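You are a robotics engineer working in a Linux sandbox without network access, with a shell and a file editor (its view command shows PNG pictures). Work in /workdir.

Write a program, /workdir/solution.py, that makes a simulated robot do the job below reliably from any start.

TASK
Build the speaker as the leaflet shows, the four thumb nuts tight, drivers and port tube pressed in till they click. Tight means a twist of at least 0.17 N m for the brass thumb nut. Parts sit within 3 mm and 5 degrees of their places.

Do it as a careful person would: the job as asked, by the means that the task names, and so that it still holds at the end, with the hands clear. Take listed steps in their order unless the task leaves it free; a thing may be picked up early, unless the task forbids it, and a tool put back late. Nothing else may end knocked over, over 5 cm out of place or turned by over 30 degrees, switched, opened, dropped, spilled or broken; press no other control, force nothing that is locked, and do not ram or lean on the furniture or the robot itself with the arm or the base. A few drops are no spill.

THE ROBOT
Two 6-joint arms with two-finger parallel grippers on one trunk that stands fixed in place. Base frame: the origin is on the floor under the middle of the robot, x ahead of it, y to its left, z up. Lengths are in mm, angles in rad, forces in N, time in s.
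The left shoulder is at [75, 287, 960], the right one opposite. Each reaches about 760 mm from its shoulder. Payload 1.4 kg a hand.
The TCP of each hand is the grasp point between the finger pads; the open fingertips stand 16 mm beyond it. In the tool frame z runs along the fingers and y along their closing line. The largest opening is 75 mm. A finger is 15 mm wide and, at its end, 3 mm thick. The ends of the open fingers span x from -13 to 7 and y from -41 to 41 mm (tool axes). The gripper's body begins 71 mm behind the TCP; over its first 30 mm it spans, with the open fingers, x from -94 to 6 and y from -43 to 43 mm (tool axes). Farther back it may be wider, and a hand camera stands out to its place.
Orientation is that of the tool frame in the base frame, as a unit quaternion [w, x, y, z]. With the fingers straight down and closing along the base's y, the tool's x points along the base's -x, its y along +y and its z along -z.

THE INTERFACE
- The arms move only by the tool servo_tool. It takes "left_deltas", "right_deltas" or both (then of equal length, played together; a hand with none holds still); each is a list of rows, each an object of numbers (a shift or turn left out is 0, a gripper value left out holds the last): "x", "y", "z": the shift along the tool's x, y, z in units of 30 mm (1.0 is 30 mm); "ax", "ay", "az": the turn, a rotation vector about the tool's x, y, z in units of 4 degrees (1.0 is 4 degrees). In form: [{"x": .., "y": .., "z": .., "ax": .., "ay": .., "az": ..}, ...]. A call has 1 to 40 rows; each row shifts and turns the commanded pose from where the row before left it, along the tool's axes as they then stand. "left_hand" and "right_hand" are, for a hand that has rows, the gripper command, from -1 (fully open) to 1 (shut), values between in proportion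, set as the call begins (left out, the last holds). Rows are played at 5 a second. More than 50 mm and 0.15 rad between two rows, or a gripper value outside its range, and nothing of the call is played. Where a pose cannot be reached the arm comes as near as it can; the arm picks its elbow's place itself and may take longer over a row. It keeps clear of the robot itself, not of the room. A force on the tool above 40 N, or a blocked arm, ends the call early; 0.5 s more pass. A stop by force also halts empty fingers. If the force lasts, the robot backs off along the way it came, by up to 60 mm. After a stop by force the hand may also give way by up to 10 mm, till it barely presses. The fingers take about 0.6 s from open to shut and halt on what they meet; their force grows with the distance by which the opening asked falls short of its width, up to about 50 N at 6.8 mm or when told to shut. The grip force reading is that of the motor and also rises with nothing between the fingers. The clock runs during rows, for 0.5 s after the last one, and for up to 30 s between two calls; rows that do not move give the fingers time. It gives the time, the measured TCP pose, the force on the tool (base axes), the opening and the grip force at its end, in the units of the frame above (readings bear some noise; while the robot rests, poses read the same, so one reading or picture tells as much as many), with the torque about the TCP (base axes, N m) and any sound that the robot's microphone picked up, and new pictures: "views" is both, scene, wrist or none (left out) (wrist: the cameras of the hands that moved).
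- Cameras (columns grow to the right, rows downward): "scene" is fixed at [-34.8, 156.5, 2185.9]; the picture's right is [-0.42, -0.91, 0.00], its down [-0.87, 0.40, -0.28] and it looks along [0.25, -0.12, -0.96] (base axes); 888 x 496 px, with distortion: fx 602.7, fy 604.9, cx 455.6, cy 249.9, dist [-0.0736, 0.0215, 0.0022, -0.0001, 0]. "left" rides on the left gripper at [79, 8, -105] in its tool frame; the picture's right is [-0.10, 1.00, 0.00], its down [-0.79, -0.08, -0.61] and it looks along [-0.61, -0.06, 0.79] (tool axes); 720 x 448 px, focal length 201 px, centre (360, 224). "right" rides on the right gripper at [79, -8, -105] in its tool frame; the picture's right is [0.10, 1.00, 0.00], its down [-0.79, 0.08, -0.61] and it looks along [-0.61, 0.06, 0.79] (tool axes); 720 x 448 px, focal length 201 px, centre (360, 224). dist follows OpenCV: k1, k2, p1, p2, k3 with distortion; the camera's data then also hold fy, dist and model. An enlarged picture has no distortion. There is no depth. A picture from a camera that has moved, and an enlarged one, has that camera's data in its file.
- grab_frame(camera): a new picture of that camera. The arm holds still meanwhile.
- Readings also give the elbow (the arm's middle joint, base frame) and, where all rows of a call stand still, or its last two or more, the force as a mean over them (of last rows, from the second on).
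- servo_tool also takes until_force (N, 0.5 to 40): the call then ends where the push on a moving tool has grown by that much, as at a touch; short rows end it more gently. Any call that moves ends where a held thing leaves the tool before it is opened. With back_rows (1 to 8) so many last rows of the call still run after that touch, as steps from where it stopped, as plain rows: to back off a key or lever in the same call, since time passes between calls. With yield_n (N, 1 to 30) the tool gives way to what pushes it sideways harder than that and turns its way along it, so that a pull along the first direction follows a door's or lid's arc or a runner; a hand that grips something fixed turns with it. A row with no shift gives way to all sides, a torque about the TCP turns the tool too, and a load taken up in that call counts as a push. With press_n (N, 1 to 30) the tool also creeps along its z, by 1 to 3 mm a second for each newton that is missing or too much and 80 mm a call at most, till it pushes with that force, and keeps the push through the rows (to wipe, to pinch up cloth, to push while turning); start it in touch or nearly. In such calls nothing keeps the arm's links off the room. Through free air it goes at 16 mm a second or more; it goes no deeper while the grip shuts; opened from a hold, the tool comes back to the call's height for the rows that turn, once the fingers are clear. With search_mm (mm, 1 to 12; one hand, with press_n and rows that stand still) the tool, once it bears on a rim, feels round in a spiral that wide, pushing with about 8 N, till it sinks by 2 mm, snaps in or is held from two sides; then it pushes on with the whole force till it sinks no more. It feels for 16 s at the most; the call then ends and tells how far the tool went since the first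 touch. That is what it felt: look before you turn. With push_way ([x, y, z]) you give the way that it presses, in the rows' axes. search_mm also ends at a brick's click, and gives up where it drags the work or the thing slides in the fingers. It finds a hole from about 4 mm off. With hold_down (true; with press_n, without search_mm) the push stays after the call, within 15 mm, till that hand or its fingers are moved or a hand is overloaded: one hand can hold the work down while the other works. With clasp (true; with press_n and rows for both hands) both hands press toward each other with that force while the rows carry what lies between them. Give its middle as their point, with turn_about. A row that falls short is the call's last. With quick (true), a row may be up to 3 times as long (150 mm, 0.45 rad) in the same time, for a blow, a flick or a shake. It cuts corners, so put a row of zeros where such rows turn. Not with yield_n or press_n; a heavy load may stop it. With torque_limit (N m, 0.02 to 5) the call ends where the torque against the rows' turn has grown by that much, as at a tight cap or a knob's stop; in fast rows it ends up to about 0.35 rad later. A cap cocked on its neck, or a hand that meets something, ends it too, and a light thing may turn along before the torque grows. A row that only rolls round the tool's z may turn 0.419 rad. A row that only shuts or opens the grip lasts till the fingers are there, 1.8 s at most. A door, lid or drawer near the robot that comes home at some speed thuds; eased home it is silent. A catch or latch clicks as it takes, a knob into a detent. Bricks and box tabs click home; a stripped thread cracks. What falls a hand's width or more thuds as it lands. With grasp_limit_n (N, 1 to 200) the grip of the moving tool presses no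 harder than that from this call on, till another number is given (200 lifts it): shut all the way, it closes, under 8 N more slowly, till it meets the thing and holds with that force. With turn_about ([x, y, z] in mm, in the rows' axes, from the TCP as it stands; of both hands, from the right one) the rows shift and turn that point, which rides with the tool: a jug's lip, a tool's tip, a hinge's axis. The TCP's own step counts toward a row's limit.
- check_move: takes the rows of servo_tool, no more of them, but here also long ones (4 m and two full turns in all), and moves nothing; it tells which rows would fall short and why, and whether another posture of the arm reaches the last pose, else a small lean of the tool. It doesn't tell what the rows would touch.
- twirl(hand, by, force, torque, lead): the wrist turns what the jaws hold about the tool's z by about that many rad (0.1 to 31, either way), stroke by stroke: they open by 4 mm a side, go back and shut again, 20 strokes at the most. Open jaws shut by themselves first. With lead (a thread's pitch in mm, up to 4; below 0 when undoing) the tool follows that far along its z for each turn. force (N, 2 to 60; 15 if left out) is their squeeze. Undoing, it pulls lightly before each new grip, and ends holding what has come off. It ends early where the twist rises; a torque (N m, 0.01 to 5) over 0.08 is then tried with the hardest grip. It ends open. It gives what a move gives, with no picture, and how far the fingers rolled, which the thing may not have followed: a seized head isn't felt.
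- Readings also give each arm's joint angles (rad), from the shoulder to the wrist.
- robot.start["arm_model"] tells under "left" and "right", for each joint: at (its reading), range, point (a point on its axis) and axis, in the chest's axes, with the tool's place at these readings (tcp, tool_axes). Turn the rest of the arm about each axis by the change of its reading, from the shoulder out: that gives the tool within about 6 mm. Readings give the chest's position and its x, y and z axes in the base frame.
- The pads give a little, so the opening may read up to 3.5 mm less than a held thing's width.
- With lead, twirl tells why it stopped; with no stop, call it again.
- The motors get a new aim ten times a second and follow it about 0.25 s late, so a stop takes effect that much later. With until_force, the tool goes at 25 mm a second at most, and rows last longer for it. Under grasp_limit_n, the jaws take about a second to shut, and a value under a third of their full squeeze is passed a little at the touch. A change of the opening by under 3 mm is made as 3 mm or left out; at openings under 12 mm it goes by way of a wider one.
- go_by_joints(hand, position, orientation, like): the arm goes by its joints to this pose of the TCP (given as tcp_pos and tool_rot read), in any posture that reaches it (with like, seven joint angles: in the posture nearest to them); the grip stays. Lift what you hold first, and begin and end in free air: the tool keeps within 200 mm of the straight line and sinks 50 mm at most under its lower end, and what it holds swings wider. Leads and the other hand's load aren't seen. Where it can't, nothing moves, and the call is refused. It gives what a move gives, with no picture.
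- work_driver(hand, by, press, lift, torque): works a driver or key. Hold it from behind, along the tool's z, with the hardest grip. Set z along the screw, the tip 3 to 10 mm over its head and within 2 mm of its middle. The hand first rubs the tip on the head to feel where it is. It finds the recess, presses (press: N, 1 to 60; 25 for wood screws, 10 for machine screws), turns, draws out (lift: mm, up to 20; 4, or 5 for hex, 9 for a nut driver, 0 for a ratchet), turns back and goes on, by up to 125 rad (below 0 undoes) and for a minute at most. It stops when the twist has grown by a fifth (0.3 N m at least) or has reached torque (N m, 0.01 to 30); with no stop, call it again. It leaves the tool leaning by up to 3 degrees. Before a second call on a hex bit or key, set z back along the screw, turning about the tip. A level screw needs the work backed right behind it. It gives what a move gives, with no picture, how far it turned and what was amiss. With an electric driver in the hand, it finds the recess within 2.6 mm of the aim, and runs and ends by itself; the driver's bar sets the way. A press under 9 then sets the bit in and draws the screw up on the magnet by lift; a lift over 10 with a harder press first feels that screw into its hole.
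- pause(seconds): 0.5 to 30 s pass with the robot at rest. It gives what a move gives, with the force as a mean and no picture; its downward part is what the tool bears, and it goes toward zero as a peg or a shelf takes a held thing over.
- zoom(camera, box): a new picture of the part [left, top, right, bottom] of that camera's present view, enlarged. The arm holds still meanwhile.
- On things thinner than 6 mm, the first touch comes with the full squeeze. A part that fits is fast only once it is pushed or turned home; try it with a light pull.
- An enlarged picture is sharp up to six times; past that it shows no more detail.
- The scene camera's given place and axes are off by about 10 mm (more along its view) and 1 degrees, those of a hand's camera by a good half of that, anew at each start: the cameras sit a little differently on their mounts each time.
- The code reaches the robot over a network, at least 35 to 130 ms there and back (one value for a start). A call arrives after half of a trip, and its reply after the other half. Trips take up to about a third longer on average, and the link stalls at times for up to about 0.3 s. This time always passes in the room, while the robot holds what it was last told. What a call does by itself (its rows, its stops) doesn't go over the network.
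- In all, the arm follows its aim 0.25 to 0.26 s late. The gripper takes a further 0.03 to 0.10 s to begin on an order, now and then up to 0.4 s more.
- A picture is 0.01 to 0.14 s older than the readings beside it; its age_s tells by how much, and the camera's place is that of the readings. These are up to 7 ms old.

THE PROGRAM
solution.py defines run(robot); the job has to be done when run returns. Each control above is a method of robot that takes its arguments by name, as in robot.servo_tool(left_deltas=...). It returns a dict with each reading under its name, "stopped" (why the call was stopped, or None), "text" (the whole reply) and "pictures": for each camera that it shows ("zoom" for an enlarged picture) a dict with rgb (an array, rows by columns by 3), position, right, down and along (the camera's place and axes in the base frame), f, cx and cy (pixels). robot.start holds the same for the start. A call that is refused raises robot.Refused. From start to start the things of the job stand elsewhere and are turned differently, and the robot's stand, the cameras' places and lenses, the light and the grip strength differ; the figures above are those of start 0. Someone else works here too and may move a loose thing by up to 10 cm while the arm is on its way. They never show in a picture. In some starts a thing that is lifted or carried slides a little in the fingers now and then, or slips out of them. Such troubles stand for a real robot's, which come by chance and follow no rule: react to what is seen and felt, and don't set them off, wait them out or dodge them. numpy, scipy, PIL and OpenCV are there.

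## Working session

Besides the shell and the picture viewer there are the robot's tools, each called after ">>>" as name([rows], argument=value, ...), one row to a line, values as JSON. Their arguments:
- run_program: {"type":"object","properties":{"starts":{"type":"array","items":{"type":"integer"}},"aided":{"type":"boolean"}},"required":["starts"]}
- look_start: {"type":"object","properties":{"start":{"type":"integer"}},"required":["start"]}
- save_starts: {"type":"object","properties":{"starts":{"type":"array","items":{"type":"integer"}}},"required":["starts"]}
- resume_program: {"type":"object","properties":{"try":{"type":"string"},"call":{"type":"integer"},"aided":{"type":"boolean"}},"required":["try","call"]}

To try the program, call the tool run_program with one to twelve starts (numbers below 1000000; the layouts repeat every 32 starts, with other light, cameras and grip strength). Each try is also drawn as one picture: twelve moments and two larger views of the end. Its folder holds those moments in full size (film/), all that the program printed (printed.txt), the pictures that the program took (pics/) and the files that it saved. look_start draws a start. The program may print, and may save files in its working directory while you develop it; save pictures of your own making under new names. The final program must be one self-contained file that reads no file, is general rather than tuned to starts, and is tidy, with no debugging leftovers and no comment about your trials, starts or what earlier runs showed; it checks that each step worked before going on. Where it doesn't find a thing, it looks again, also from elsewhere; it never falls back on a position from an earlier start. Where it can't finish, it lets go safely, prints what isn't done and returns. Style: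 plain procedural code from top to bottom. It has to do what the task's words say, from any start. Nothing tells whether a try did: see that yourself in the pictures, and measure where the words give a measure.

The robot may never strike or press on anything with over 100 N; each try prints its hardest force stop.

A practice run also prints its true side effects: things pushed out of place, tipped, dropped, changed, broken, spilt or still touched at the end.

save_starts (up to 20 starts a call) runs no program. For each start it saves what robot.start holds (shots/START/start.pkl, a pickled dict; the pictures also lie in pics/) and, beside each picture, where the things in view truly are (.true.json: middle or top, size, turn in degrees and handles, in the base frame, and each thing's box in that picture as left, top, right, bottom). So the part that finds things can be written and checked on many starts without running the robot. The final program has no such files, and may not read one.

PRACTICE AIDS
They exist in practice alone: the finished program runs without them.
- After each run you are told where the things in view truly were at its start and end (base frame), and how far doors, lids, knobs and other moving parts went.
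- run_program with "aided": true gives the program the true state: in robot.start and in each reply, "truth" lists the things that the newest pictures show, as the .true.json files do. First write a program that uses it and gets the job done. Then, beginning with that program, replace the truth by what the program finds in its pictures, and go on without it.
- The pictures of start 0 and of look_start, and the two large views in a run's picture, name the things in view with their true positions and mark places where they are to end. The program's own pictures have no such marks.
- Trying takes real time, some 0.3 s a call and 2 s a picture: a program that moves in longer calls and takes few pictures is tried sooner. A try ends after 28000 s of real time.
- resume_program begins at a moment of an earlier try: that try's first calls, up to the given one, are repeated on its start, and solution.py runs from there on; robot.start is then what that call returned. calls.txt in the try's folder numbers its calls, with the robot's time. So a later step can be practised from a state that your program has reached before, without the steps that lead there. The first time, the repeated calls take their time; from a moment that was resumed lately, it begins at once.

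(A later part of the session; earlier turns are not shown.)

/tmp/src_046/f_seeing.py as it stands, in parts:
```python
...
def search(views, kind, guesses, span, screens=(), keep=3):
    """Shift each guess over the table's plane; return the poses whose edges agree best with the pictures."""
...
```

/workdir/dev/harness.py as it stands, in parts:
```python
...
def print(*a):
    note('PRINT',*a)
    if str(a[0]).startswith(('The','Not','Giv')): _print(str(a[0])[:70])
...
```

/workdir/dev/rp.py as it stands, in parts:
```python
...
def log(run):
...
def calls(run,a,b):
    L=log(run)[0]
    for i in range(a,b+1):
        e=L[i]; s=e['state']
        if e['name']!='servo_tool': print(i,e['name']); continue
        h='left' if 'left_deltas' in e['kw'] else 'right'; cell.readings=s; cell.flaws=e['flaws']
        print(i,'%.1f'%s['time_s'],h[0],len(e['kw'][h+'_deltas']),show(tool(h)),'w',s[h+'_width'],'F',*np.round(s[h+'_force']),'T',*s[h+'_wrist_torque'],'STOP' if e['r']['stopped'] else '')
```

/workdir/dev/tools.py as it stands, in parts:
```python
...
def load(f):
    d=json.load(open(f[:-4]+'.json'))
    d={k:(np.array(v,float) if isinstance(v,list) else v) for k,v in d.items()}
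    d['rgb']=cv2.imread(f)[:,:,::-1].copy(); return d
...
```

```bash
cd /workdir/dev; cat > t1.py <<'EOF'
from rp import *
run='047_start234'; L,E=log(run)
last=None
for i,e in enumerate(L):
    T=e['r'].get('truth') or []; cab=[t for t in T if t['name']=='speaker cabinet']
    if not cab: continue
    cab=cab[0]; a=np.radians(cab['yaw']); Rm=np.array([[np.cos(a),np.sin(a)],[-np.sin(a),np.cos(a)]])
    s='cab %s y%d | '%(cab['centre'],cab['yaw'])
    for t in T:
        if t['name'].endswith(('damping pad','brace','crossover')):
            q=Rm@(np.array(t['centre'][:2])-cab['centre'][:2])-(8,0)
            if abs(q[1])<60: s+='%s %d %d z%d y%d t%d; '%(t['name'][-5:],*np.round(q),t['centre'][2],t['yaw']-cab['yaw'],t['tilt'])
    if s!=last and i>100 and i<480: print(i,s)
    last=s
EOF
python3 t1.py | head -70
```

```text
106 cab [399.0, -101.0, 794.0] y-76 | sover -45 1 z769 y0 t0; brace -384 46 z782 y-13 t0; g pad -341 -59 z768 y160 t0; g pad -93 2 z775 y180 t0; 
107 cab [399.0, -101.0, 794.0] y-76 | sover -45 1 z769 y0 t0; brace -384 46 z782 y-13 t0; g pad -93 2 z775 y180 t0; 
125 cab [399.0, -101.0, 794.0] y-76 | sover -45 1 z769 y0 t0; brace -384 46 z782 y-13 t0; g pad 48 2 z873 y0 t1; g pad -93 2 z775 y180 t0; 
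128 cab [399.0, -101.0, 794.0] y-76 | sover -45 1 z769 y0 t0; brace -384 46 z782 y-13 t0; g pad 53 2 z789 y-1 t2; g pad -93 2 z775 y180 t0; 
130 cab [399.0, -101.0, 794.0] y-76 | sover -45 1 z769 y0 t0; brace -384 46 z782 y-13 t0; g pad 51 1 z790 y0 t2; g pad -93 2 z775 y180 t0; 
131 cab [399.0, -101.0, 794.0] y-76 | sover -45 1 z769 y0 t0; brace -384 46 z782 y-13 t0; g pad 51 0 z789 y0 t2; g pad -93 2 z775 y180 t0; 
132 cab [399.0, -101.0, 794.0] y-76 | sover -45 1 z769 y0 t0; brace -384 46 z782 y-13 t0; g pad 50 0 z779 y0 t2; g pad -93 2 z775 y180 t0; 
134 cab [399.0, -101.0, 794.0] y-76 | sover -45 1 z769 y0 t0; brace -384 46 z782 y-13 t0; g pad 50 0 z778 y0 t2; g pad -93 2 z775 y180 t0; 
135 cab [399.0, -101.0, 794.0] y-76 | sover -45 1 z769 y0 t0; brace -384 46 z782 y-13 t0; g pad 50 0 z775 y0 t0; g pad -93 2 z775 y180 t0; 
146 cab [399.0, -101.0, 794.0] y-76 | sover -45 1 z769 y0 t0; brace -384 46 z782 y-13 t1; g pad 50 0 z775 y0 t0; g pad -93 2 z775 y180 t0; 
147 cab [399.0, -101.0, 794.0] y-76 | sover -45 1 z769 y0 t0; brace -384 44 z826 y-13 t1; g pad 50 0 z775 y0 t0; g pad -93 2 z775 y180 t0; 
148 cab [399.0, -101.0, 794.0] y-76 | sover -45 1 z769 y0 t0; g pad 50 0 z775 y0 t0; g pad -93 2 z775 y180 t0; 
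149 cab [399.0, -101.0, 794.0] y-76 | sover -45 1 z769 y0 t0; brace -4 -3 z877 y89 t1; g pad 50 0 z775 y0 t0; g pad -93 2 z775 y180 t0; 
152 cab [399.0, -101.0, 794.0] y-76 | sover -45 1 z769 y0 t0; brace 0 -1 z866 y90 t1; g pad 50 0 z775 y0 t0; g pad -93 2 z775 y180 t0; 
154 cab [399.0, -101.0, 794.0] y-76 | sover -45 1 z769 y0 t0; brace -1 0 z855 y90 t1; g pad 50 0 z775 y0 t0; g pad -93 2 z775 y180 t0; 
155 cab [399.0, -101.0, 794.0] y-76 | sover -45 1 z769 y0 t0; brace 0 1 z855 y89 t1; g pad 50 0 z775 y0 t0; g pad -93 2 z775 y180 t0; 
156 cab [399.0, -101.0, 794.0] y-76 | sover -45 1 z769 y0 t0; brace 0 1 z869 y89 t1; g pad 50 0 z775 y0 t0; g pad -93 2 z775 y180 t0; 
157 cab [399.0, -101.0, 794.0] y-76 | sover -45 1 z769 y0 t0; brace 1 2 z867 y90 t1; g pad 50 0 z775 y0 t0; g pad -93 2 z775 y180 t0; 
158 cab [399.0, -101.0, 794.0] y-76 | sover -45 1 z769 y0 t0; brace -2 0 z859 y90 t0; g pad 50 0 z775 y0 t0; g pad -93 2 z775 y180 t0; 
159 cab [399.0, -101.0, 794.0] y-76 | sover -45 1 z769 y0 t0; brace 0 1 z864 y89 t0; g pad 50 0 z775 y0 t0; g pad -93 2 z775 y180 t0; 
160 cab [399.0, -101.0, 794.0] y-76 | sover -45 1 z769 y0 t0; brace 0 1 z855 y89 t1; g pad 50 0 z775 y0 t0; g pad -93 2 z775 y180 t0; 
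161 cab [399.0, -101.0, 794.0] y-76 | sover -45 1 z769 y0 t0; brace 1 1 z855 y89 t1; g pad 50 0 z775 y0 t0; g pad -93 2 z775 y180 t0; 
162 cab [399.0, -101.0, 794.0] y-76 | sover -45 1 z769 y0 t0; brace 0 1 z868 y89 t1; g pad 50 0 z775 y0 t0; g pad -93 2 z775 y180 t0; 
163 cab [399.0, -101.0, 794.0] y-76 | sover -45 1 z769 y0 t0; brace -2 0 z862 y89 t0; g pad 50 0 z775 y0 t0; g pad -93 2 z775 y180 t0; 
164 cab [399.0, -101.0, 794.0] y-76 | sover -45 1 z769 y0 t0; brace 0 2 z864 y90 t0; g pad 50 0 z775 y0 t0; g pad -93 2 z775 y180 t0; 
165 cab [399.0, -101.0, 794.0] y-76 | sover -45 1 z769 y0 t0; brace -2 0 z861 y90 t0; g pad 50 0 z775 y0 t0; g pad -93 2 z775 y180 t0; 
166 cab [399.0, -101.0, 794.0] y-76 | sover -45 1 z769 y0 t0; brace -2 0 z862 y90 t0; g pad 50 0 z775 y0 t0; g pad -93 2 z775 y180 t0; 
167 cab [399.0, -101.0, 794.0] y-76 | sover -45 1 z769 y0 t0; brace -1 0 z855 y90 t1; g pad 50 0 z775 y0 t0; g pad -93 2 z775 y180 t0; 
168 cab [399.0, -101.0, 794.0] y-76 | sover -45 1 z769 y0 t0; brace 1 1 z855 y89 t1; g pad 50 0 z775 y0 t0; g pad -93 2 z775 y180 t0; 
169 cab [399.0, -101.0, 794.0] y-76 | sover -45 1 z769 y0 t0; brace 0 1 z872 y89 t1; g pad 50 0 z775 y0 t0; g pad -93 2 z775 y180 t0; 
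170 cab [399.0, -101.0, 794.0] y-76 | sover -45 1 z769 y0 t0; brace 1 1 z865 y90 t1; g pad 50 0 z775 y0 t0; g pad -93 2 z775 y180 t0; 
171 cab [399.0, -101.0, 794.0] y-76 | sover -45 1 z769 y0 t0; brace 0 1 z862 y89 t0; g pad 50 0 z775 y0 t0; g pad -93 2 z775 y180 t0; 
172 cab [399.0, -101.0, 794.0] y-76 | sover -45 1 z769 y0 t0; brace 0 1 z855 y89 t1; g pad 50 0 z775 y0 t0; g pad -93 2 z775 y180 t0; 
174 cab [399.0, -101.0, 794.0] y-76 | sover -45 1 z769 y0 t0; brace 0 1 z870 y89 t1; g pad 50 0 z775 y0 t0; g pad -93 2 z775 y180 t0; 
176 cab [399.0, -101.0, 794.0] y-76 | sover -45 1 z769 y0 t0; brace 0 0 z862 y90 t1; g pad 50 0 z775 y0 t0; g pad -93 2 z775 y180 t0; 
178 cab [399.0, -101.0, 794.0] y-76 | sover -45 1 z769 y0 t0; brace 1 -1 z862 y90 t1; g pad 50 0 z775 y0 t0; g pad -93 2 z775 y180 t0; 
179 cab [399.0, -101.0, 794.0] y-76 | sover -45 1 z769 y0 t0; brace 1 -1 z861 y90 t1; g pad 50 0 z775 y0 t0; g pad -93 2 z775 y180 t0; 
180 cab [399.0, -101.0, 794.0] y-76 | sover -45 1 z769 y0 t0; brace 1 -1 z859 y89 t1; g pad 50 0 z775 y0 t0; g pad -93 2 z775 y180 t0; 
181 cab [399.0, -101.0, 794.0] y-76 | sover -45 1 z769 y0 t0; brace 2 0 z859 y90 t1; g pad 50 0 z775 y0 t0; g pad -93 2 z775 y180 t0; 
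182 cab [399.0, -101.0, 794.0] y-76 | sover -45 1 z769 y0 t0; brace 1 0 z870 y90 t1; g pad 50 0 z775 y0 t0; g pad -93 2 z775 y180 t0; 
183 cab [399.0, -101.0, 794.0] y-76 | sover -45 1 z769 y0 t0; brace -1 -1 z863 y90 t1; g pad 50 0 z775 y0 t0; g pad -93 2 z775 y180 t0; 
184 cab [399.0, -101.0, 794.0] y-76 | sover -45 1 z769 y0 t0; brace -1 0 z855 y90 t1; g pad 50 0 z775 y0 t0; g pad -93 2 z775 y180 t0; 
185 cab [399.0, -101.0, 794.0] y-76 | sover -45 1 z769 y0 t0; brace 0 1 z855 y89 t1; g pad 50 0 z775 y0 t0; g pad -93 2 z775 y180 t0; 
186 cab [399.0, -101.0, 794.0] y-76 | sover -45 1 z769 y0 t0; brace 1 2 z870 y89 t1; g pad 50 0 z775 y0 t0; g pad -93 2 z775 y180 t0; 
187 cab [399.0, -101.0, 794.0] y-76 | sover -45 1 z769 y0 t0; brace -1 -1 z864 y90 t1; g pad 50 0 z775 y0 t0; g pad -93 2 z775 y180 t0; 
188 cab [399.0, -101.0, 794.0] y-76 | sover -45 1 z769 y0 t0; brace -1 -1 z858 y90 t1; g pad 50 0 z775 y0 t0; g pad -93 2 z775 y180 t0; 
189 cab [399.0, -101.0, 794.0] y-76 | sover -45 1 z769 y0 t0; brace -1 -1 z859 y89 t1; g pad 50 0 z775 y0 t0; g pad -93 2 z775 y180 t0; 
190 cab [399.0, -101.0, 794.0] y-76 | sover -45 1 z769 y0 t0; brace -1 -1 z869 y89 t1; g pad 50 0 z775 y0 t0; g pad -93 2 z775 y180 t0; 
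191 cab [399.0, -101.0, 794.0] y-76 | sover -45 1 z769 y0 t0; brace 0 -1 z860 y89 t1; g pad 50 0 z775 y0 t0; g pad -93 2 z775 y180 t0; 
192 cab [399.0, -101.0, 794.0] y-76 | sover -45 1 z769 y0 t0; brace 1 0 z864 y90 t1; g pad 50 0 z775 y0 t0; g pad -93 2 z775 y180 t0; 
193 cab [399.0, -101.0, 794.0] y-76 | sover -45 1 z769 y0 t0; brace -1 0 z861 y90 t1; g pad 50 0 z775 y0 t0; g pad -93 2 z775 y180 t0; 
194 cab [399.0, -101.0, 794.0] y-76 | sover -45 1 z769 y0 t0; brace -1 0 z864 y90 t1; g pad 50 0 z775 y0 t0; g pad -93 2 z775 y180 t0; 
195 cab [399.0, -101.0, 794.0] y-76 | sover -45 1 z769 y0 t0; brace 0 1 z855 y90 t1; g pad 50 0 z775 y0 t0; g pad -93 2 z775 y180 t0; 
197 cab [399.0, -101.0, 794.0] y-76 | sover -45 1 z769 y0 t0; brace 0 1 z869 y90 t1; g pad 50 0 z775 y0 t0; g pad -93 2 z775 y180 t0; 
199 cab [399.0, -101.0, 794.0] y-76 | sover -45 1 z769 y0 t0; brace 0 -1 z862 y90 t1; g pad 50 0 z775 y0 t0; g pad -93 2 z775 y180 t0; 
201 cab [399.0, -101.0, 794.0] y-76 | sover -45 1 z769 y0 t0; brace 2 -2 z865 y90 t1; g pad 50 0 z775 y0 t0; g pad -93 2 z775 y180 t0; 
202 cab [399.0, -101.0, 794.0] y-76 | sover -45 1 z769 y0 t0; brace 0 -3 z860 y90 t1; g pad 50 0 z775 y0 t0; g pad -93 2 z775 y180 t0; 
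203 cab [399.0, -101.0, 794.0] y-76 | sover -45 1 z769 y0 t0; brace 0 -3 z863 y90 t1; g pad 50 0 z775 y0 t0; g pad -93 2 z775 y180 t0; 
204 cab [399.0, -101.0, 794.0] y-76 | sover -45 1 z769 y0 t0; brace 0 -3 z859 y90 t1; g pad 50 0 z775 y0 t0; g pad -93 2 z775 y180 t0; 
205 cab [399.0, -101.0, 794.0] y-76 | sover -45 1 z769 y0 t0; brace 1 -2 z859 y89 t1; g pad 50 0 z775 y0 t0; g pad -93 2 z775 y180 t0; 
206 cab [399.0, -101.0, 794.0] y-76 | sover -45 1 z769 y0 t0; brace 2 -1 z869 y89 t1; g pad 50 0 z775 y0 t0; g pad -93 2 z775 y180 t0; 
207 cab [399.0, -101.0, 794.0] y-76 | sover -45 1 z769 y0 t0; brace -2 0 z862 y90 t1; g pad 50 0 z775 y0 t0; g pad -93 2 z775 y180 t0; 
208 cab [399.0, -101.0, 794.0] y-76 | sover -45 1 z769 y0 t0; brace -1 -1 z861 y89 t1; g pad 50 0 z775 y0 t0; g pad -93 2 z775 y180 t0; 
209 cab [399.0, -101.0, 794.0] y-76 | sover -45 1 z769 y0 t0; brace 0 0 z863 y90 t1; g pad 50 0 z775 y0 t0; g pad -93 2 z775 y180 t0; 
210 cab [399.0, -101.0, 794.0] y-76 | sover -45 1 z769 y0 t0; brace 0 1 z855 y90 t1; g pad 50 0 z775 y0 t0; g pad -93 2 z775 y180 t0; 
211 cab [399.0, -101.0, 794.0] y-76 | sover -45 1 z769 y0 t0; brace 2 2 z855 y89 t2; g pad 50 0 z775 y0 t0; g pad -93 2 z775 y180 t0; 
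212 cab [399.0, -101.0, 794.0] y-76 | sover -45 1 z769 y0 t0; brace 0 1 z871 y89 t1; g pad 50 0 z775 y0 t0; g pad -93 2 z775 y180 t0; 
213 cab [399.0, -101.0, 794.0] y-76 | sover -45 1 z769 y0 t0; brace -1 -1 z860 y90 t1; g pad 50 0 z775 y0 t0; g pad -93 2 z775 y180 t0; 
214 cab [399.0, -101.0, 794.0] y-76 | sover -45 1 z769 y0 t0; brace 0 -2 z862 y90 t1; g pad 50 0 z775 y0 t0; g pad -93 2 z775 y180 t0; 
215 cab [399.0, -101.0, 794.0] y-76 | sover -45 1 z769 y0 t0; brace 1 -2 z859 y89 t1; g pad 50 0 z775 y0 t0; g pad -93 2 z775 y180 t0; 
```

```bash
cd /workdir/dev; python3 t1.py | awk '$1>285' | head -40; python3 - <<'EOF'
from rp import *
run='047_start234'
calls(run,314,335)
EOF
grep -n -i -E "someone|moved|slip|trouble" ../runs/047_start234/*.txt | grep -v note.txt | head
```

```text
286 cab [399.0, -101.0, 794.0] y-76 | sover -45 1 z769 y0 t0; brace 4 -1 z865 y89 t1; g pad 50 0 z775 y0 t0; g pad -93 2 z775 y180 t0; 
287 cab [399.0, -101.0, 794.0] y-76 | sover -45 1 z769 y0 t0; brace 1 -1 z860 y90 t1; g pad 50 0 z775 y0 t0; g pad -93 2 z775 y180 t0; 
288 cab [399.0, -101.0, 794.0] y-76 | sover -45 1 z769 y0 t0; brace 2 0 z861 y90 t1; g pad 50 0 z775 y0 t0; g pad -93 2 z775 y180 t0; 
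289 cab [399.0, -101.0, 794.0] y-76 | sover -45 1 z769 y0 t0; brace 2 0 z859 y90 t1; g pad 50 0 z775 y0 t0; g pad -93 2 z775 y180 t0; 
290 cab [399.0, -101.0, 794.0] y-76 | sover -45 1 z769 y0 t0; brace 3 1 z855 y89 t1; g pad 50 0 z775 y0 t0; g pad -93 2 z775 y180 t0; 
291 cab [399.0, -101.0, 794.0] y-76 | sover -45 1 z769 y0 t0; brace 4 1 z871 y89 t1; g pad 50 0 z775 y0 t0; g pad -93 2 z775 y180 t0; 
292 cab [399.0, -101.0, 794.0] y-76 | sover -45 1 z769 y0 t0; brace -21 -6 z947 y89 t2; g pad 50 0 z775 y0 t0; g pad -93 2 z775 y180 t0; 
293 cab [399.0, -101.0, 794.0] y-76 | sover -45 1 z769 y0 t0; brace -25 -5 z951 y89 t2; g pad 50 0 z775 y0 t0; g pad -93 2 z775 y180 t0; 
294 cab [399.0, -101.0, 794.0] y-76 | sover -45 1 z769 y0 t0; g pad 50 0 z775 y0 t0; g pad -93 2 z775 y180 t0; 
295 cab [399.0, -101.0, 794.0] y-76 | sover -45 1 z769 y0 t0; brace -386 41 z811 y-14 t2; g pad 50 0 z775 y0 t0; g pad -93 2 z775 y180 t0; 
297 cab [399.0, -101.0, 794.0] y-76 | sover -45 1 z769 y0 t0; brace -384 42 z800 y-12 t1; g pad 50 0 z775 y0 t0; g pad -93 2 z775 y180 t0; 
298 cab [399.0, -101.0, 794.0] y-76 | sover -45 1 z769 y0 t0; brace -384 43 z800 y-12 t1; g pad 50 0 z775 y0 t0; g pad -93 2 z775 y180 t0; 
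300 cab [399.0, -101.0, 794.0] y-76 | sover -45 1 z769 y0 t0; brace -383 46 z800 y-12 t5; g pad 50 0 z775 y0 t0; g pad -93 2 z775 y180 t0; 
301 cab [399.0, -101.0, 794.0] y-76 | sover -45 1 z769 y0 t0; g pad 50 0 z775 y0 t0; g pad -93 2 z775 y180 t0; 
331 cab [406.0, -86.0, 794.0] y-83 | sover -45 1 z769 y0 t0; brace -368 19 z769 y-5 t95; g pad 50 2 z775 y-1 t0; g pad -95 17 z775 y181 t0; 
376 cab [406.0, -86.0, 794.0] y-83 | sover -45 1 z769 y0 t0; brace -367 15 z769 y-12 t97; g pad 50 2 z775 y-1 t0; g pad -95 17 z775 y181 t0; 
377 cab [406.0, -86.0, 794.0] y-83 | sover -45 1 z769 y0 t0; brace -370 1 z809 y-12 t99; g pad 50 2 z775 y-1 t0; g pad -95 17 z775 y181 t0; 
378 cab [406.0, -86.0, 794.0] y-83 | sover -45 1 z769 y0 t0; g pad 50 2 z775 y-1 t0; g pad -95 17 z775 y181 t0; 
401 cab [406.0, -86.0, 794.0] y-83 | sover -45 1 z769 y0 t0; brace 14 -5 z885 y96 t179; g pad 50 2 z775 y-1 t0; g pad -95 17 z775 y181 t0; 
404 cab [406.0, -86.0, 794.0] y-83 | sover -45 1 z769 y0 t0; brace 13 -6 z958 y96 t179; g pad 50 2 z775 y-1 t0; g pad -95 17 z775 y181 t0; 
405 cab [406.0, -86.0, 794.0] y-83 | sover -45 1 z769 y0 t0; brace 14 -5 z959 y96 t179; g pad 50 2 z775 y-1 t0; g pad -95 17 z775 y181 t0; 
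406 cab [406.0, -86.0, 794.0] y-83 | sover -45 1 z769 y0 t0; g pad 50 2 z775 y-1 t0; g pad -95 17 z775 y181 t0; 
441 cab [406.0, -86.0, 794.0] y-83 | sover -45 1 z769 y0 t0; brace -6 1 z885 y-90 t179; g pad 50 2 z775 y-1 t0; g pad -95 17 z775 y181 t0; 
442 cab [406.0, -86.0, 794.0] y-83 | sover -45 1 z769 y0 t0; brace -6 1 z884 y-90 t179; g pad 50 2 z775 y-1 t0; g pad -95 17 z775 y181 t0; 
445 cab [406.0, -86.0, 794.0] y-83 | sover -45 1 z769 y0 t0; brace -3 -1 z864 y-91 t180; g pad 50 2 z775 y-1 t0; g pad -95 17 z775 y181 t0; 
447 cab [406.0, -86.0, 794.0] y-83 | sover -45 1 z769 y0 t0; brace -2 1 z863 y-91 t180; g pad 50 2 z775 y-1 t0; g pad -95 17 z775 y181 t0; 
448 cab [406.0, -86.0, 794.0] y-83 | sover -45 1 z769 y0 t0; brace -2 1 z848 y-91 t180; g pad 50 2 z775 y-1 t0; g pad -95 17 z775 y181 t0; 
449 cab [406.0, -86.0, 794.0] y-83 | sover -45 1 z769 y0 t0; brace -2 1 z789 y-91 t179; g pad 50 2 z775 y-1 t0; g pad -95 17 z775 y181 t0; 
451 cab [406.0, -86.0, 794.0] y-83 | sover -45 1 z769 y0 t0; brace -2 1 z789 y-91 t180; g pad 50 2 z775 y-1 t0; g pad -95 17 z775 y181 t0; 
314 go_by_joints
315 zoom
316 695.6 l 40 (195.2 440.1 1041.9 y-133.3 t22.2) w 40.0 F 1.0 0.0 0.0 T -0.03 0.0 0.03 
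317 696.4 l 1 (195.2 440.1 1041.9 y-133.3 t22.2) w 40.0 F 1.0 1.0 1.0 T -0.01 0.02 0.03 
318 zoom
319 703.0 l 21 (329.5 279.1 897.0 y-134.9 t5.2) w 59.9 F 0.0 0.0 0.0 T 0.0 0.03 0.01 
320 zoom
321 708.8 l 25 (318.3 323.2 887.7 y120.0 t19.5) w 59.9 F 3.0 2.0 1.0 T 0.02 0.01 -0.05 
322 zoom
323 711.8 l 20 (271.9 291.4 888.5 y171.5 t31.6) w 59.9 F 1.0 0.0 0.0 T 0.0 0.01 -0.01 
324 zoom
325 716.8 l 21 (271.4 291.5 888.6 y171.9 t31.4) w 40.0 F 1.0 -1.0 -0.0 T 0.02 0.02 0.0 
326 zoom
327 722.6 l 20 (408.7 284.3 842.7 y-178.6 t16.6) w 37.0 F -0.0 -0.0 0.0 T -0.03 0.03 0.01 
328 zoom
329 zoom
330 728.7 l 27 (277.8 82.5 770.0 y121.0 t25.8) w 38.4 F 1.0 6.0 13.0 T 0.12 0.15 -0.02 
331 go_by_joints
332 zoom
333 735.2 l 22 (195.0 439.8 1041.4 y-133.5 t22.3) w 39.2 F 2.0 1.0 1.0 T 0.02 0.0 -0.06 
334 zoom
335 741.7 l 20 (235.4 296.4 896.9 y-134.8 t5.1) w 60.2 F 0.0 -0.0 1.0 T -0.06 0.01 0.03 
```

```bash
cd /workdir/dev; python3 - <<'EOF'
from rp import *
run='047_start234'; L,E=log(run)
for i in (323,325,327,330,331):
    print(i,L[i]['name'],{k:(v if not k.endswith('deltas') else len(v)) for k,v in L[i]['kw'].items()}); print(L[i]['r']['text'][:900]); print()
EOF
cat ../src/e_moving.py
```

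```text
323 servo_tool {'left_deltas': 20, 'left_hand': -0.6000000000000001}
time_s: 711.8
left_tcp_pos: [276.6, 286.2, 889.9]
left_tool_rot: [0.279, 0.077, 0.957, 0.0]
left_force: [0.7, 0.4, 0.2]
left_wrist_torque: [0.0, 0.01, -0.01]
left_width: 59.9
left_grasp_force: 0.1
left_joint angles: [0.08, -0.546, 0.0, 2.635, 0.487, 1.571, -0.08]
left_elbow: [-57.1, 309.1, 1186.0]
left hand out of reach, approached as far as the arm can: row 11 (row 11: the arm would meet the robot's body; short by 4.0 mm and 0.122 rad)
right_tcp_pos: [174.7, -464.8, 1042.8]
right_tool_rot: [0.179, 0.454, 0.868, -0.092]
right_force: [0.7, 0.8, -0.3]
right_wrist_torque: [0.01, 0.03, -0.01]
right_width: 39.5
right_grasp_force: 0.0
right_joint angles: [-0.963, -0.438, 0.0, 1.918, 1.257, 1.569, 0.0]
right_elbow: [8.1, -223.9, 1199.1]
left joints allow a turn about the tool's z of: [2.094, 0.0]
chest position: [-0.2, -0.2, 960.0]
chest axes: [[1.0, 0.0, 0.0], [0.0, 1.0, 0.0], [0.0, 0.0, 1.0]]

325 servo_tool {'left_deltas': 21, 'left_hand': -0.06666666666666665}
time_s: 716.8
left_tcp_pos: [276.1, 286.3, 890.0]
left_tool_rot: [0.277, 0.074, 0.958, 0.0]
left_force: [1.3, -0.8, -0.2]
left_wrist_torque: [0.02, 0.02, 0.0]
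left_width: 40.0
left_grasp_force: 0.0
left_joint angles: [0.079, -0.546, 0.0, 2.634, 0.49, 1.573, -0.075]
left_elbow: [-57.1, 309.1, 1186.0]
left hand out of reach, approached as far as the arm can: row 1 (row 1: the arm would meet the robot's body; short by 11.0 mm and 0.0 rad)
right_tcp_pos: [174.7, -464.8, 1042.8]
right_tool_rot: [0.179, 0.454, 0.868, -0.092]
right_force: [-0.5, -0.4, 0.4]
right_wrist_torque: [0.0, 0.01, -0.01]
right_width: 39.5
right_grasp_force: 0.0
right_joint angles: [-0.963, -0.438, 0.0, 1.918, 1.257, 1.569, 0.0]
right_elbow: [8.1, -223.9, 1199.1]
left joints allow a turn about the tool's z of: [2.094, 0.0]
chest position: [-0.2, -0.2, 960.0]
chest axes: [[1.0, 0.0, 0.0], [0.0, 1.0, 0.0], [0.0, 0.0, 1.0]]

327 servo_tool {'left_deltas': 20, 'left_hand': -0.01333333333333342}
time_s: 722.6
left_tcp_pos: [413.7, 276.5, 842.8]
left_tool_rot: [0.139, -0.007, 0.989, 0.058]
left_force: [-0.5, -0.2, 0.0]
left_wrist_torque: [-0.03, 0.03, 0.01]
left_width: 37.0
left_grasp_force: 0.1
left_joint angles: [0.122, 0.36, 0.0, 1.957, 0.56, 1.721, 0.115]
left_elbow: [172.1, 285.8, 1207.1]
right_tcp_pos: [174.7, -464.8, 1042.8]
right_tool_rot: [0.179, 0.454, 0.868, -0.092]
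right_force: [0.5, 0.6, 0.2]
right_wrist_torque: [-0.03, 0.02, -0.02]
right_width: 39.5
right_grasp_force: 0.1
right_joint angles: [-0.963, -0.438, 0.0, 1.918, 1.257, 1.569, 0.0]
right_elbow: [8.1, -223.9, 1199.1]
left joints allow a turn about the tool's z of: [2.269, -1.92]
chest position: [-0.2, -0.2, 960.0]
chest axes: [[1.0, 0.0, 0.0], [0.0, 1.0, 0.0], [0.0, 0.0, 1.0]]

330 servo_tool {'left_deltas': 27}
time_s: 728.7
left_tcp_pos: [277.8, 70.2, 772.6]
left_tool_rot: [0.205, 0.469, 0.853, 0.104]
left_force: [0.8, 6.0, 13.3]
left_wrist_torque: [0.12, 0.15, -0.02]
left_width: 38.4
left_grasp_force: 0.1
left_joint angles: [1.014, 0.438, 0.0, 2.258, 0.176, 1.951, -0.042]
left_elbow: [130.1, 187.9, 1199.0]
left hand out of reach, approached as far as the arm can: row 26 (row 26: the arm would meet the robot's body; short by 12.0 mm and 0.035 rad)
right_tcp_pos: [174.7, -464.8, 1042.8]
right_tool_rot: [0.179, 0.454, 0.868, -0.092]
right_force: [0.1, -0.1, -0.2]
right_wrist_torque: [0.0, -0.02, 0.0]
right_width: 39.5
right_grasp_force: 0.1
right_joint angles: [-0.963, -0.438, 0.0, 1.918, 1.257, 1.569, 0.0]
right_elbow: [8.1, -223.9, 1199.1]
left joints allow a turn about the tool's z of: [0.698, 0.0]
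chest position: [-0.3, -0.1, 960.0]
chest axes: [[1.0, 0.0, 0.0001], [0.0, 1.0, -0.0001], [-0.0

331 go_by_joints {'hand': 'left', 'position': [413.41447047497326, 276.9072385288961, 899.793085520945], 'like': [1.014, 0.438, 0.0, 2.258, 0.176, 1.951, -0.042], 'orientation': [0.13817530267847775, -0.006935845946039183, 0.9886796477234808, 0.0580692168717442]}
time_s: 730.0
left_tcp_pos: [411.2, 276.5, 895.5]
left_tool_rot: [0.133, -0.001, 0.989, 0.06]
left_force: [0.4, -0.1, -2.2]
left_wrist_torque: [0.01, -0.05, -0.04]
left_width: 39.2
left_grasp_force: 0.0
left_joint angles: [0.124, 0.283, 0.0, 1.833, 0.775, 1.723, 0.108]
left_elbow: [153.0, 288.0, 1213.1]
right_tcp_pos: [174.7, -464.7, 1042.8]
right_tool_rot: [0.179, 0.454, 0.868, -0.092]
right_force: [-0.3, -0.3, -0.8]
right_wrist_torque: [0.0, 0.0, 0.01]
right_width: 39.5
right_grasp_force: 0.0
right_joint angles: [-0.963, -0.438, 0.0, 1.918, 1.257, 1.569, 0.0]
right_elbow: [8.1, -223.9, 1199.1]
chest position: [-0.2, -0.2, 960.0]
chest axes: [[1.0, 0.0001, 0.0], [-0.0001, 1.0, 0.0], [0.0, 0.0, 1.0]]

# ---------------------------------------------------------------- moving

MAP_CORNER, MAP_SIZE = np.array([60, -760]), np.array([860, 1520])
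SWING = np.array([0.45, 0.0, 0.0, 0.0, -0.5, 0.6])
PARKED = {'left': np.array([-45.0, -25, 110, 72, 0, 0]), 'right': np.array([55.0, -25, 110, 72, 0, 0])}


def call(name, **arguments):
    try:
        reply = getattr(cell.robot, name)(**arguments)
    except cell.robot.Refused as refusal:
        raise Trouble(f'{name} was refused: {refusal}') from None
    if reply.get('time_s') is not None:
        cell.readings.update(reply)
    cell.sounds += str(reply.get('heard') or '')
    return reply


def read_tool(hand):
    axes = Rotation.from_quat(np.roll(cell.readings[hand + '_tool_rot'], -1)).as_matrix()
    return frame(cell.readings[hand + '_tcp_pos'], axes)


def tool(hand):
    return true_tool(hand, cell.flaws[hand], read_tool(hand))


def width(hand):
    return cell.readings[hand + '_width']


def stance(x, y, z, yaw, tilt):
    """The tool pointing down, its fingertips tilted away from its camera's side."""
    return shift(x, y, z) @ spin('z', yaw) @ spin('y', 180 - tilt)


def height_map(things, margin):
    """The height of whatever lies within the margin of each square millimetre."""
    solids = [apply(thing.pose, solid) for thing in things for solid in thing.kind.solids]
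    heights = np.full(MAP_SIZE, TABLE, 'float32')
    for solid in sorted(solids, key=lambda corners: corners[:, 2].max()):
        outline = cv2.convexHull(np.round(solid[:, :2] - MAP_CORNER)[:, ::-1].astype('int32'))
        cv2.fillConvexPoly(heights, outline, float(solid[:, 2].max()))
    return cv2.dilate(heights, cv2.getStructuringElement(cv2.MORPH_ELLIPSE, (2 * margin + 1,) * 2))


def headroom(heights, poses, points):
    """How far points that ride on these poses could be lowered before they touch."""
    room = []
    for some in np.array_split(np.float32(poses), 1 + len(poses) // 300):
        placed = np.float32(points) @ some[:, :3, :3].transpose(0, 2, 1) + some[:, None, :3, 3]
        x, y = (np.clip(placed[..., k] - (MAP_CORNER[k] - 0.5), 0, MAP_SIZE[k] - 1).astype('int32') for k in (0, 1))
        room.append((placed[..., 2] - heights[x, y]).min(1))
    return np.concatenate(room)


def arm_room(hand, heights, tools, points):
    """The headroom of points that ride on the tool, and of the motor that stands out from the wrist's bend."""
    bends = FEET[hand] @ links(solve_joints(inv(FEET[hand]) @ tools))[2]
    return np.minimum(headroom(heights, tools, points), headroom(heights, bends, MOTOR_POINTS))


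def standing(*left_out):
    return [thing for thing in cell.things if thing is not cell.held and thing not in left_out]


def aims_for(hand, way, extra=0.0):
    """The commands that bring the tool to these poses, given how far the soft joints lagged last."""
    joints = joints_for(hand, np.asarray(way), JOINT_LOW[2] - 8) + cell.lags[hand] + extra
    return FEET[hand] @ links(np.clip(joints, JOINT_LOW - (0, 0, 16, 0, 0, 0), JOINT_HIGH))[-1]


def servo(hand, aims, pace=30.0, opening=None, rest=1, **options):
    """Play the way through these commanded poses, at most that many mm a row. Tells whether the torque limit ended it."""
    rows, last = [], cell.aims[hand]
    for aim in aims:
        distance, angle = gap(last, aim)
        count = int(max(distance / pace, angle / min(pace / 2, 24 if 'quick' in options else 8))) + 1
        step = twist_between(last, aim) / count
        for k in range(count):
            back = nudge(last, step * k)[:3, :3].T
            values = np.r_[back @ step[:3] / 30, np.degrees(back @ step[3:]) / 4]
            rows.append(dict(zip(('x', 'y', 'z', 'ax', 'ay', 'az'), values.tolist())))
        last = aim
    rows += [{'x': 0.0}] * rest
    if opening is not None:
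        options[hand + '_hand'] = float(np.clip(1 - opening / 37.5, -1, 1))
    for first in range(0, len(rows), 40):
        stopped = call('servo_tool', **{hand + '_deltas': rows[first:first + 40]}, **options)['stopped']
        if stopped:
            cell.aims[hand] = read_tool(hand)
            if 'torque_limit' in options:
                return True
            raise Trouble(stopped)
    cell.aims[hand] = last
    return False


def renew_aim(hand):
    """A stop leaves the commanded pose unknown by some mm; in free air, set it outright."""
    aim = cell.aims[hand]
    call('go_by_joints', hand=hand, position=aim[:3, 3].tolist(), like=list(cell.readings[hand + '_joint angles']),
         orientation=np.roll(Rotation.from_matrix(aim[:3, :3]).as_quat(), 1).tolist())


def grip(hand, opening, force=200):
    servo(hand, [], opening=opening, rest=2 if force > 50 else 5, grasp_limit_n=force)


def note_lag(hand, trust=1.0):
    aim, read = (solve_joints(inv(FEET[hand]) @ pose) for pose in (cell.aims[hand], read_tool(hand)))
    cell.lags[hand] += trust * (aim - read - cell.lags[hand])


def push(hand, *way, pace=5.0, **options):
    return servo(hand, aims_for(hand, way), pace, **options)


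def come_down(hand, goal, drop, pace, way=(), **options):
    """Come to a pose from above and from one side, so that each joint's play is taken up the same way every time."""
    down = shift(z=[drop, drop - 1, 7, 4.5, 2.5, 1, 0]) @ goal
    aims = aims_for(hand, [*way, down[0], *down])
    aims[-8] = aims_for(hand, down[0], SWING)
    servo(hand, aims, pace, **options)


def settle(hand, goal, way=(), pace=15.0, trust=0.6, **options):
    """Come to a pose in free air, and learn the joints' lag there."""
    come_down(hand, goal, 11, pace, way, **options)
    note_lag(hand, trust)


def park(hand):
    travel(hand, tool_for(hand, PARKED[hand]), 40)


def travel(hand, goal, opening=None):
    """Go to a pose by way of the joints, over everything that stands in between."""
    if leeway(hand, goal) < -12:
        raise Trouble('a place is out of reach')
    if cell.active != hand:
        park(cell.active)
    cell.active = hand
    start, end = joints_for(hand, tool(hand)), joints_for(hand, goal)
    way = tool_for(hand, np.linspace(start, end, int(np.abs((end - start) / (1, 1, 1, 1.5, 1.5, 1.7)).max() / 4.2) + 2))
    points = hand_points(max(width(hand), opening or 0))
    if cell.held:
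        points = np.vstack([points, apply(cell.in_hand, cell.held.kind.points)])
    needed = way[:, 2, 3] + np.maximum(18 - arm_room(hand, height_map(standing(), 14), way, points), 0)
    apart = np.abs(np.subtract.outer(*[np.arange(len(way))] * 2))
    way[:, 2, 3] = (needed - 25 * np.maximum(apart - 1, 0)).max(1)
    way = way if way[-1, 2, 3] > goal[2, 3] + 11 else way[:-1]
    settle(hand, goal, way, 32.0 if cell.held else 45.0, 1.0, opening=opening)
```

```bash
cd /workdir/dev; cat > t2.py <<'EOF'
import pickle,glob,re,numpy as np,sys
for d in sorted(glob.glob('/workdir/runs/0[34]*')):
    if int(d.split('/')[-1][:3])<int(sys.argv[1]): continue
    try: L=pickle.load(open(d+'/log.pkl','rb'))
    except Exception: continue
    for i,e in enumerate(L):
        t=str(e['r'].get('text'))
        m=re.search(r'(left|right) hand out of reach.*',t)
        if m and e['name']=='servo_tool':
            h=m.group(1)
            print(d.split('/')[-1],i,h,len(e['kw'].get(h+'_deltas',[])),m.group(0)[m.group(0).index('can:')+4:][:110],np.round(np.degrees(e['state'][h+'_joint angles'])).astype(int)[[0,1,3,4,5,6]],np.round(e['state'][h+'_tcp_pos']))
EOF
python3 t2.py 34 | cut -c1-230 | head -120; cat ../src/b_kinematics.py
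```

```text
039_start111 655 left 2  row 1 (row 1: the arm can't take that pose from this posture; short by 0.0 mm and 0.07 rad) [ 6 44 72 64 88 73] [493. 211. 861.]
045_start175 537 left 2  row 1 (row 1: the arm can't take that pose from this posture; short by 0.0 mm and 0.052 rad) [ 18  51  57  57 105  54] [551. 153. 861.]
047_start234 323 left 20  row 11 (row 11: the arm would meet the robot's body; short by 4.0 mm and 0.122 rad) [  5 -31 151  28  90  -5] [277. 286. 890.]
047_start234 325 left 21  row 1 (row 1: the arm would meet the robot's body; short by 11.0 mm and 0.0 rad) [  5 -31 151  28  90  -4] [276. 286. 890.]
047_start234 330 left 27  row 26 (row 26: the arm would meet the robot's body; short by 12.0 mm and 0.035 rad) [ 58  25 129  10 112  -2] [278.  70. 773.]
047_start234 337 left 23  row 6 (row 6: the arm would meet the robot's body; short by 4.0 mm and 0.122 rad) [ -7 -18 138  54  88  14] [223. 302. 895.]
047_start234 339 left 26  row 2 (row 2: the arm would meet the robot's body; short by 3.0 mm and 0.122 rad) [ -7 -18 138  54  88  14] [223. 303. 895.]
047_start234 341 left 16  row 2 (row 2: the arm would meet the robot's body; short by 14.0 mm and 0.017 rad) [ -7 -18 138  54  88  14] [221. 303. 896.]
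047_start234 343 left 24  row 2 (row 2: the arm would meet the robot's body; short by 4.0 mm and 0.017 rad) [ -7 -18 138  54  88  14] [221. 304. 898.]
047_start234 347 left 28  row 9 (row 9: joint 4 at its end (1 is at the shoulder); short by 24.0 mm and 0.052 rad) [-33   7 109  87  80  38] [236. 348. 968.]
047_start234 349 left 19  row 2 (row 2: joint 4 at its end (1 is at the shoulder); short by 22.0 mm and 0.105 rad) [-33   7 109  88  81  37] [234. 352. 968.]
047_start234 352 left 40  row 3 (row 3: joint 4 at its end (1 is at the shoulder); short by 13.0 mm and 0.07 rad) [-28  10 103  88  83  37] [254. 354. 970.]
047_start237 498 left 2  row 1 (row 1: the arm can't take that pose from this posture; short by 0.0 mm and 0.052 rad) [ 17  49  61  68 100  90] [514. 146. 863.]
# ---------------------------------------------------------------- the arms

FEET = {'left': shift(60, 300, 960), 'right': shift(60, -300, 960)}
UPPER_ARM, FOREARM, CRANK, WRIST = 264.0, 252.3, 13.75, 74.0
WRIST_TO_TCP = np.array([44.3, 0.0, 166.3])
JOINT_LOW = np.array([-140.0, -88.0, 42.0, -88.0, -88.0, -118.0])
JOINT_HIGH = np.array([140.0, 118.0, 175.0, 88.0, 88.0, 118.0])

# What the readings do not know: 6 joint offsets (degrees), the sag of 4 joints (degrees per metre of lever),
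# the foot's shift and lean, and the camera's shift and turn on its mount.
FLAWS_USUAL = np.r_[np.zeros(6), 2.5, -3.0, 12.5, 13.0, np.zeros(11)]
FLAWS_SPREAD = np.r_[np.full(6, 2.5), 2.0, 2.0, 2.5, 2.5, 4.0, 4.0, 4.0, 0.5, 0.5, 4.0, 4.0, 8.0, 0.5, 0.5, 0.5]


def links(joints):
    """Frames at the shoulder, elbow, wrist bend, wrist swing and TCP, from the arm's foot."""
    q = np.moveaxis(joints, -1, 0)
    shoulder = spin('z', -q[0]) @ shift(20) @ spin('y', q[1])
    elbow = shoulder @ shift(z=UPPER_ARM) @ spin('y', q[2] - CRANK)
    bend = elbow @ shift(z=FOREARM) @ spin('y', q[3] + CRANK)
    swing = bend @ shift(z=WRIST) @ spin('x', -q[4])
    return shoulder, elbow, bend, swing, swing @ spin('z', -q[5]) @ shift(*WRIST_TO_TCP)


def solve_joints(tool, straightest=CRANK):
    """Joint angles (degrees) for tool poses given from the arm's foot. An arm that is too short keeps the height and stays closer in."""
    wrist = apply(tool, -WRIST_TO_TCP)
    azimuth = np.degrees(np.arctan2(wrist[..., 1], wrist[..., 0]))
    axes = spin('z', -azimuth) @ tool
    pitch = np.arctan2(axes[..., 0, 2], axes[..., 2, 2]) % (2 * np.pi)
    out = np.hypot(wrist[..., 0], wrist[..., 1]) - 20 - WRIST * np.sin(pitch)
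    up = wrist[..., 2] - WRIST * np.cos(pitch)
    longest = abs(UPPER_ARM + FOREARM * np.exp(1j * np.radians(straightest - CRANK)))
    out = np.minimum(out, np.sqrt(np.maximum(longest ** 2 - up ** 2, 0)))
    fold = np.arccos(np.clip((out ** 2 + up ** 2 - UPPER_ARM ** 2 - FOREARM ** 2) / (2 * UPPER_ARM * FOREARM), -1, 1))
    lean = np.arctan2(out, up) - np.arctan2(FOREARM * np.sin(fold), UPPER_ARM + FOREARM * np.cos(fold))
    swing, roll = np.arcsin(np.clip(axes[..., 1, 2], -1, 1)), -np.arctan2(axes[..., 1, 0], axes[..., 1, 1])
    joints = np.degrees(np.stack([np.radians(-azimuth), lean, fold, pitch - lean - fold, swing, roll], -1))
    return joints + (0, 0, CRANK, -CRANK, 0, 0)


def joint_errors(flaws, joints):
    *hinges, tool = links(joints)
    weight_at = apply(tool, np.array([-44.0, 0.0, -110.0]))
    axes = [hinge[..., :3, 1] for hinge in hinges[:3]] + [-hinges[3][..., :3, 0]]
    errors = np.zeros(np.shape(joints)) + flaws[:6]
    for j, (hinge, axis) in enumerate(zip(hinges, axes)):
        errors[..., j + 1] += flaws[6 + j] * np.cross(axis, hinge[..., :3, 3] - weight_at)[..., 2] / 1000
    return errors


def true_foot(hand, flaws):
    return nudge(FEET[hand], np.r_[flaws[10:13], np.radians(flaws[13:15]), 0])


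def true_tool(hand, flaws, read):
    joints = solve_joints(inv(FEET[hand]) @ read)
    return true_foot(hand, flaws) @ links(joints + joint_errors(flaws, joints))[-1]


def true_mount(hand, flaws):
    return nudge(cell.mounts[hand], np.r_[flaws[15:18], np.radians(flaws[18:])])


def true_camera(hand, flaws, told):
    return true_tool(hand, flaws, told @ inv(cell.mounts[hand])) @ true_mount(hand, flaws)


def joints_for(hand, tool, straightest=CRANK):
    """The joint readings at which the tool truly stands at these poses."""
    flaws = cell.flaws[hand]
    joints = solve_joints(inv(true_foot(hand, flaws)) @ tool, straightest + flaws[2])
    return joints - joint_errors(flaws, joints - flaws[:6])


def tool_for(hand, joints):
    flaws = cell.flaws[hand]
    return true_foot(hand, flaws) @ links(joints + joint_errors(flaws, joints))[-1]


def leeway(hand, tool):
    """Degrees between the joints and their nearest stop at these poses."""
    joints = joints_for(hand, tool)
    return np.minimum(joints - JOINT_LOW, JOINT_HIGH - joints).min(-1)
```

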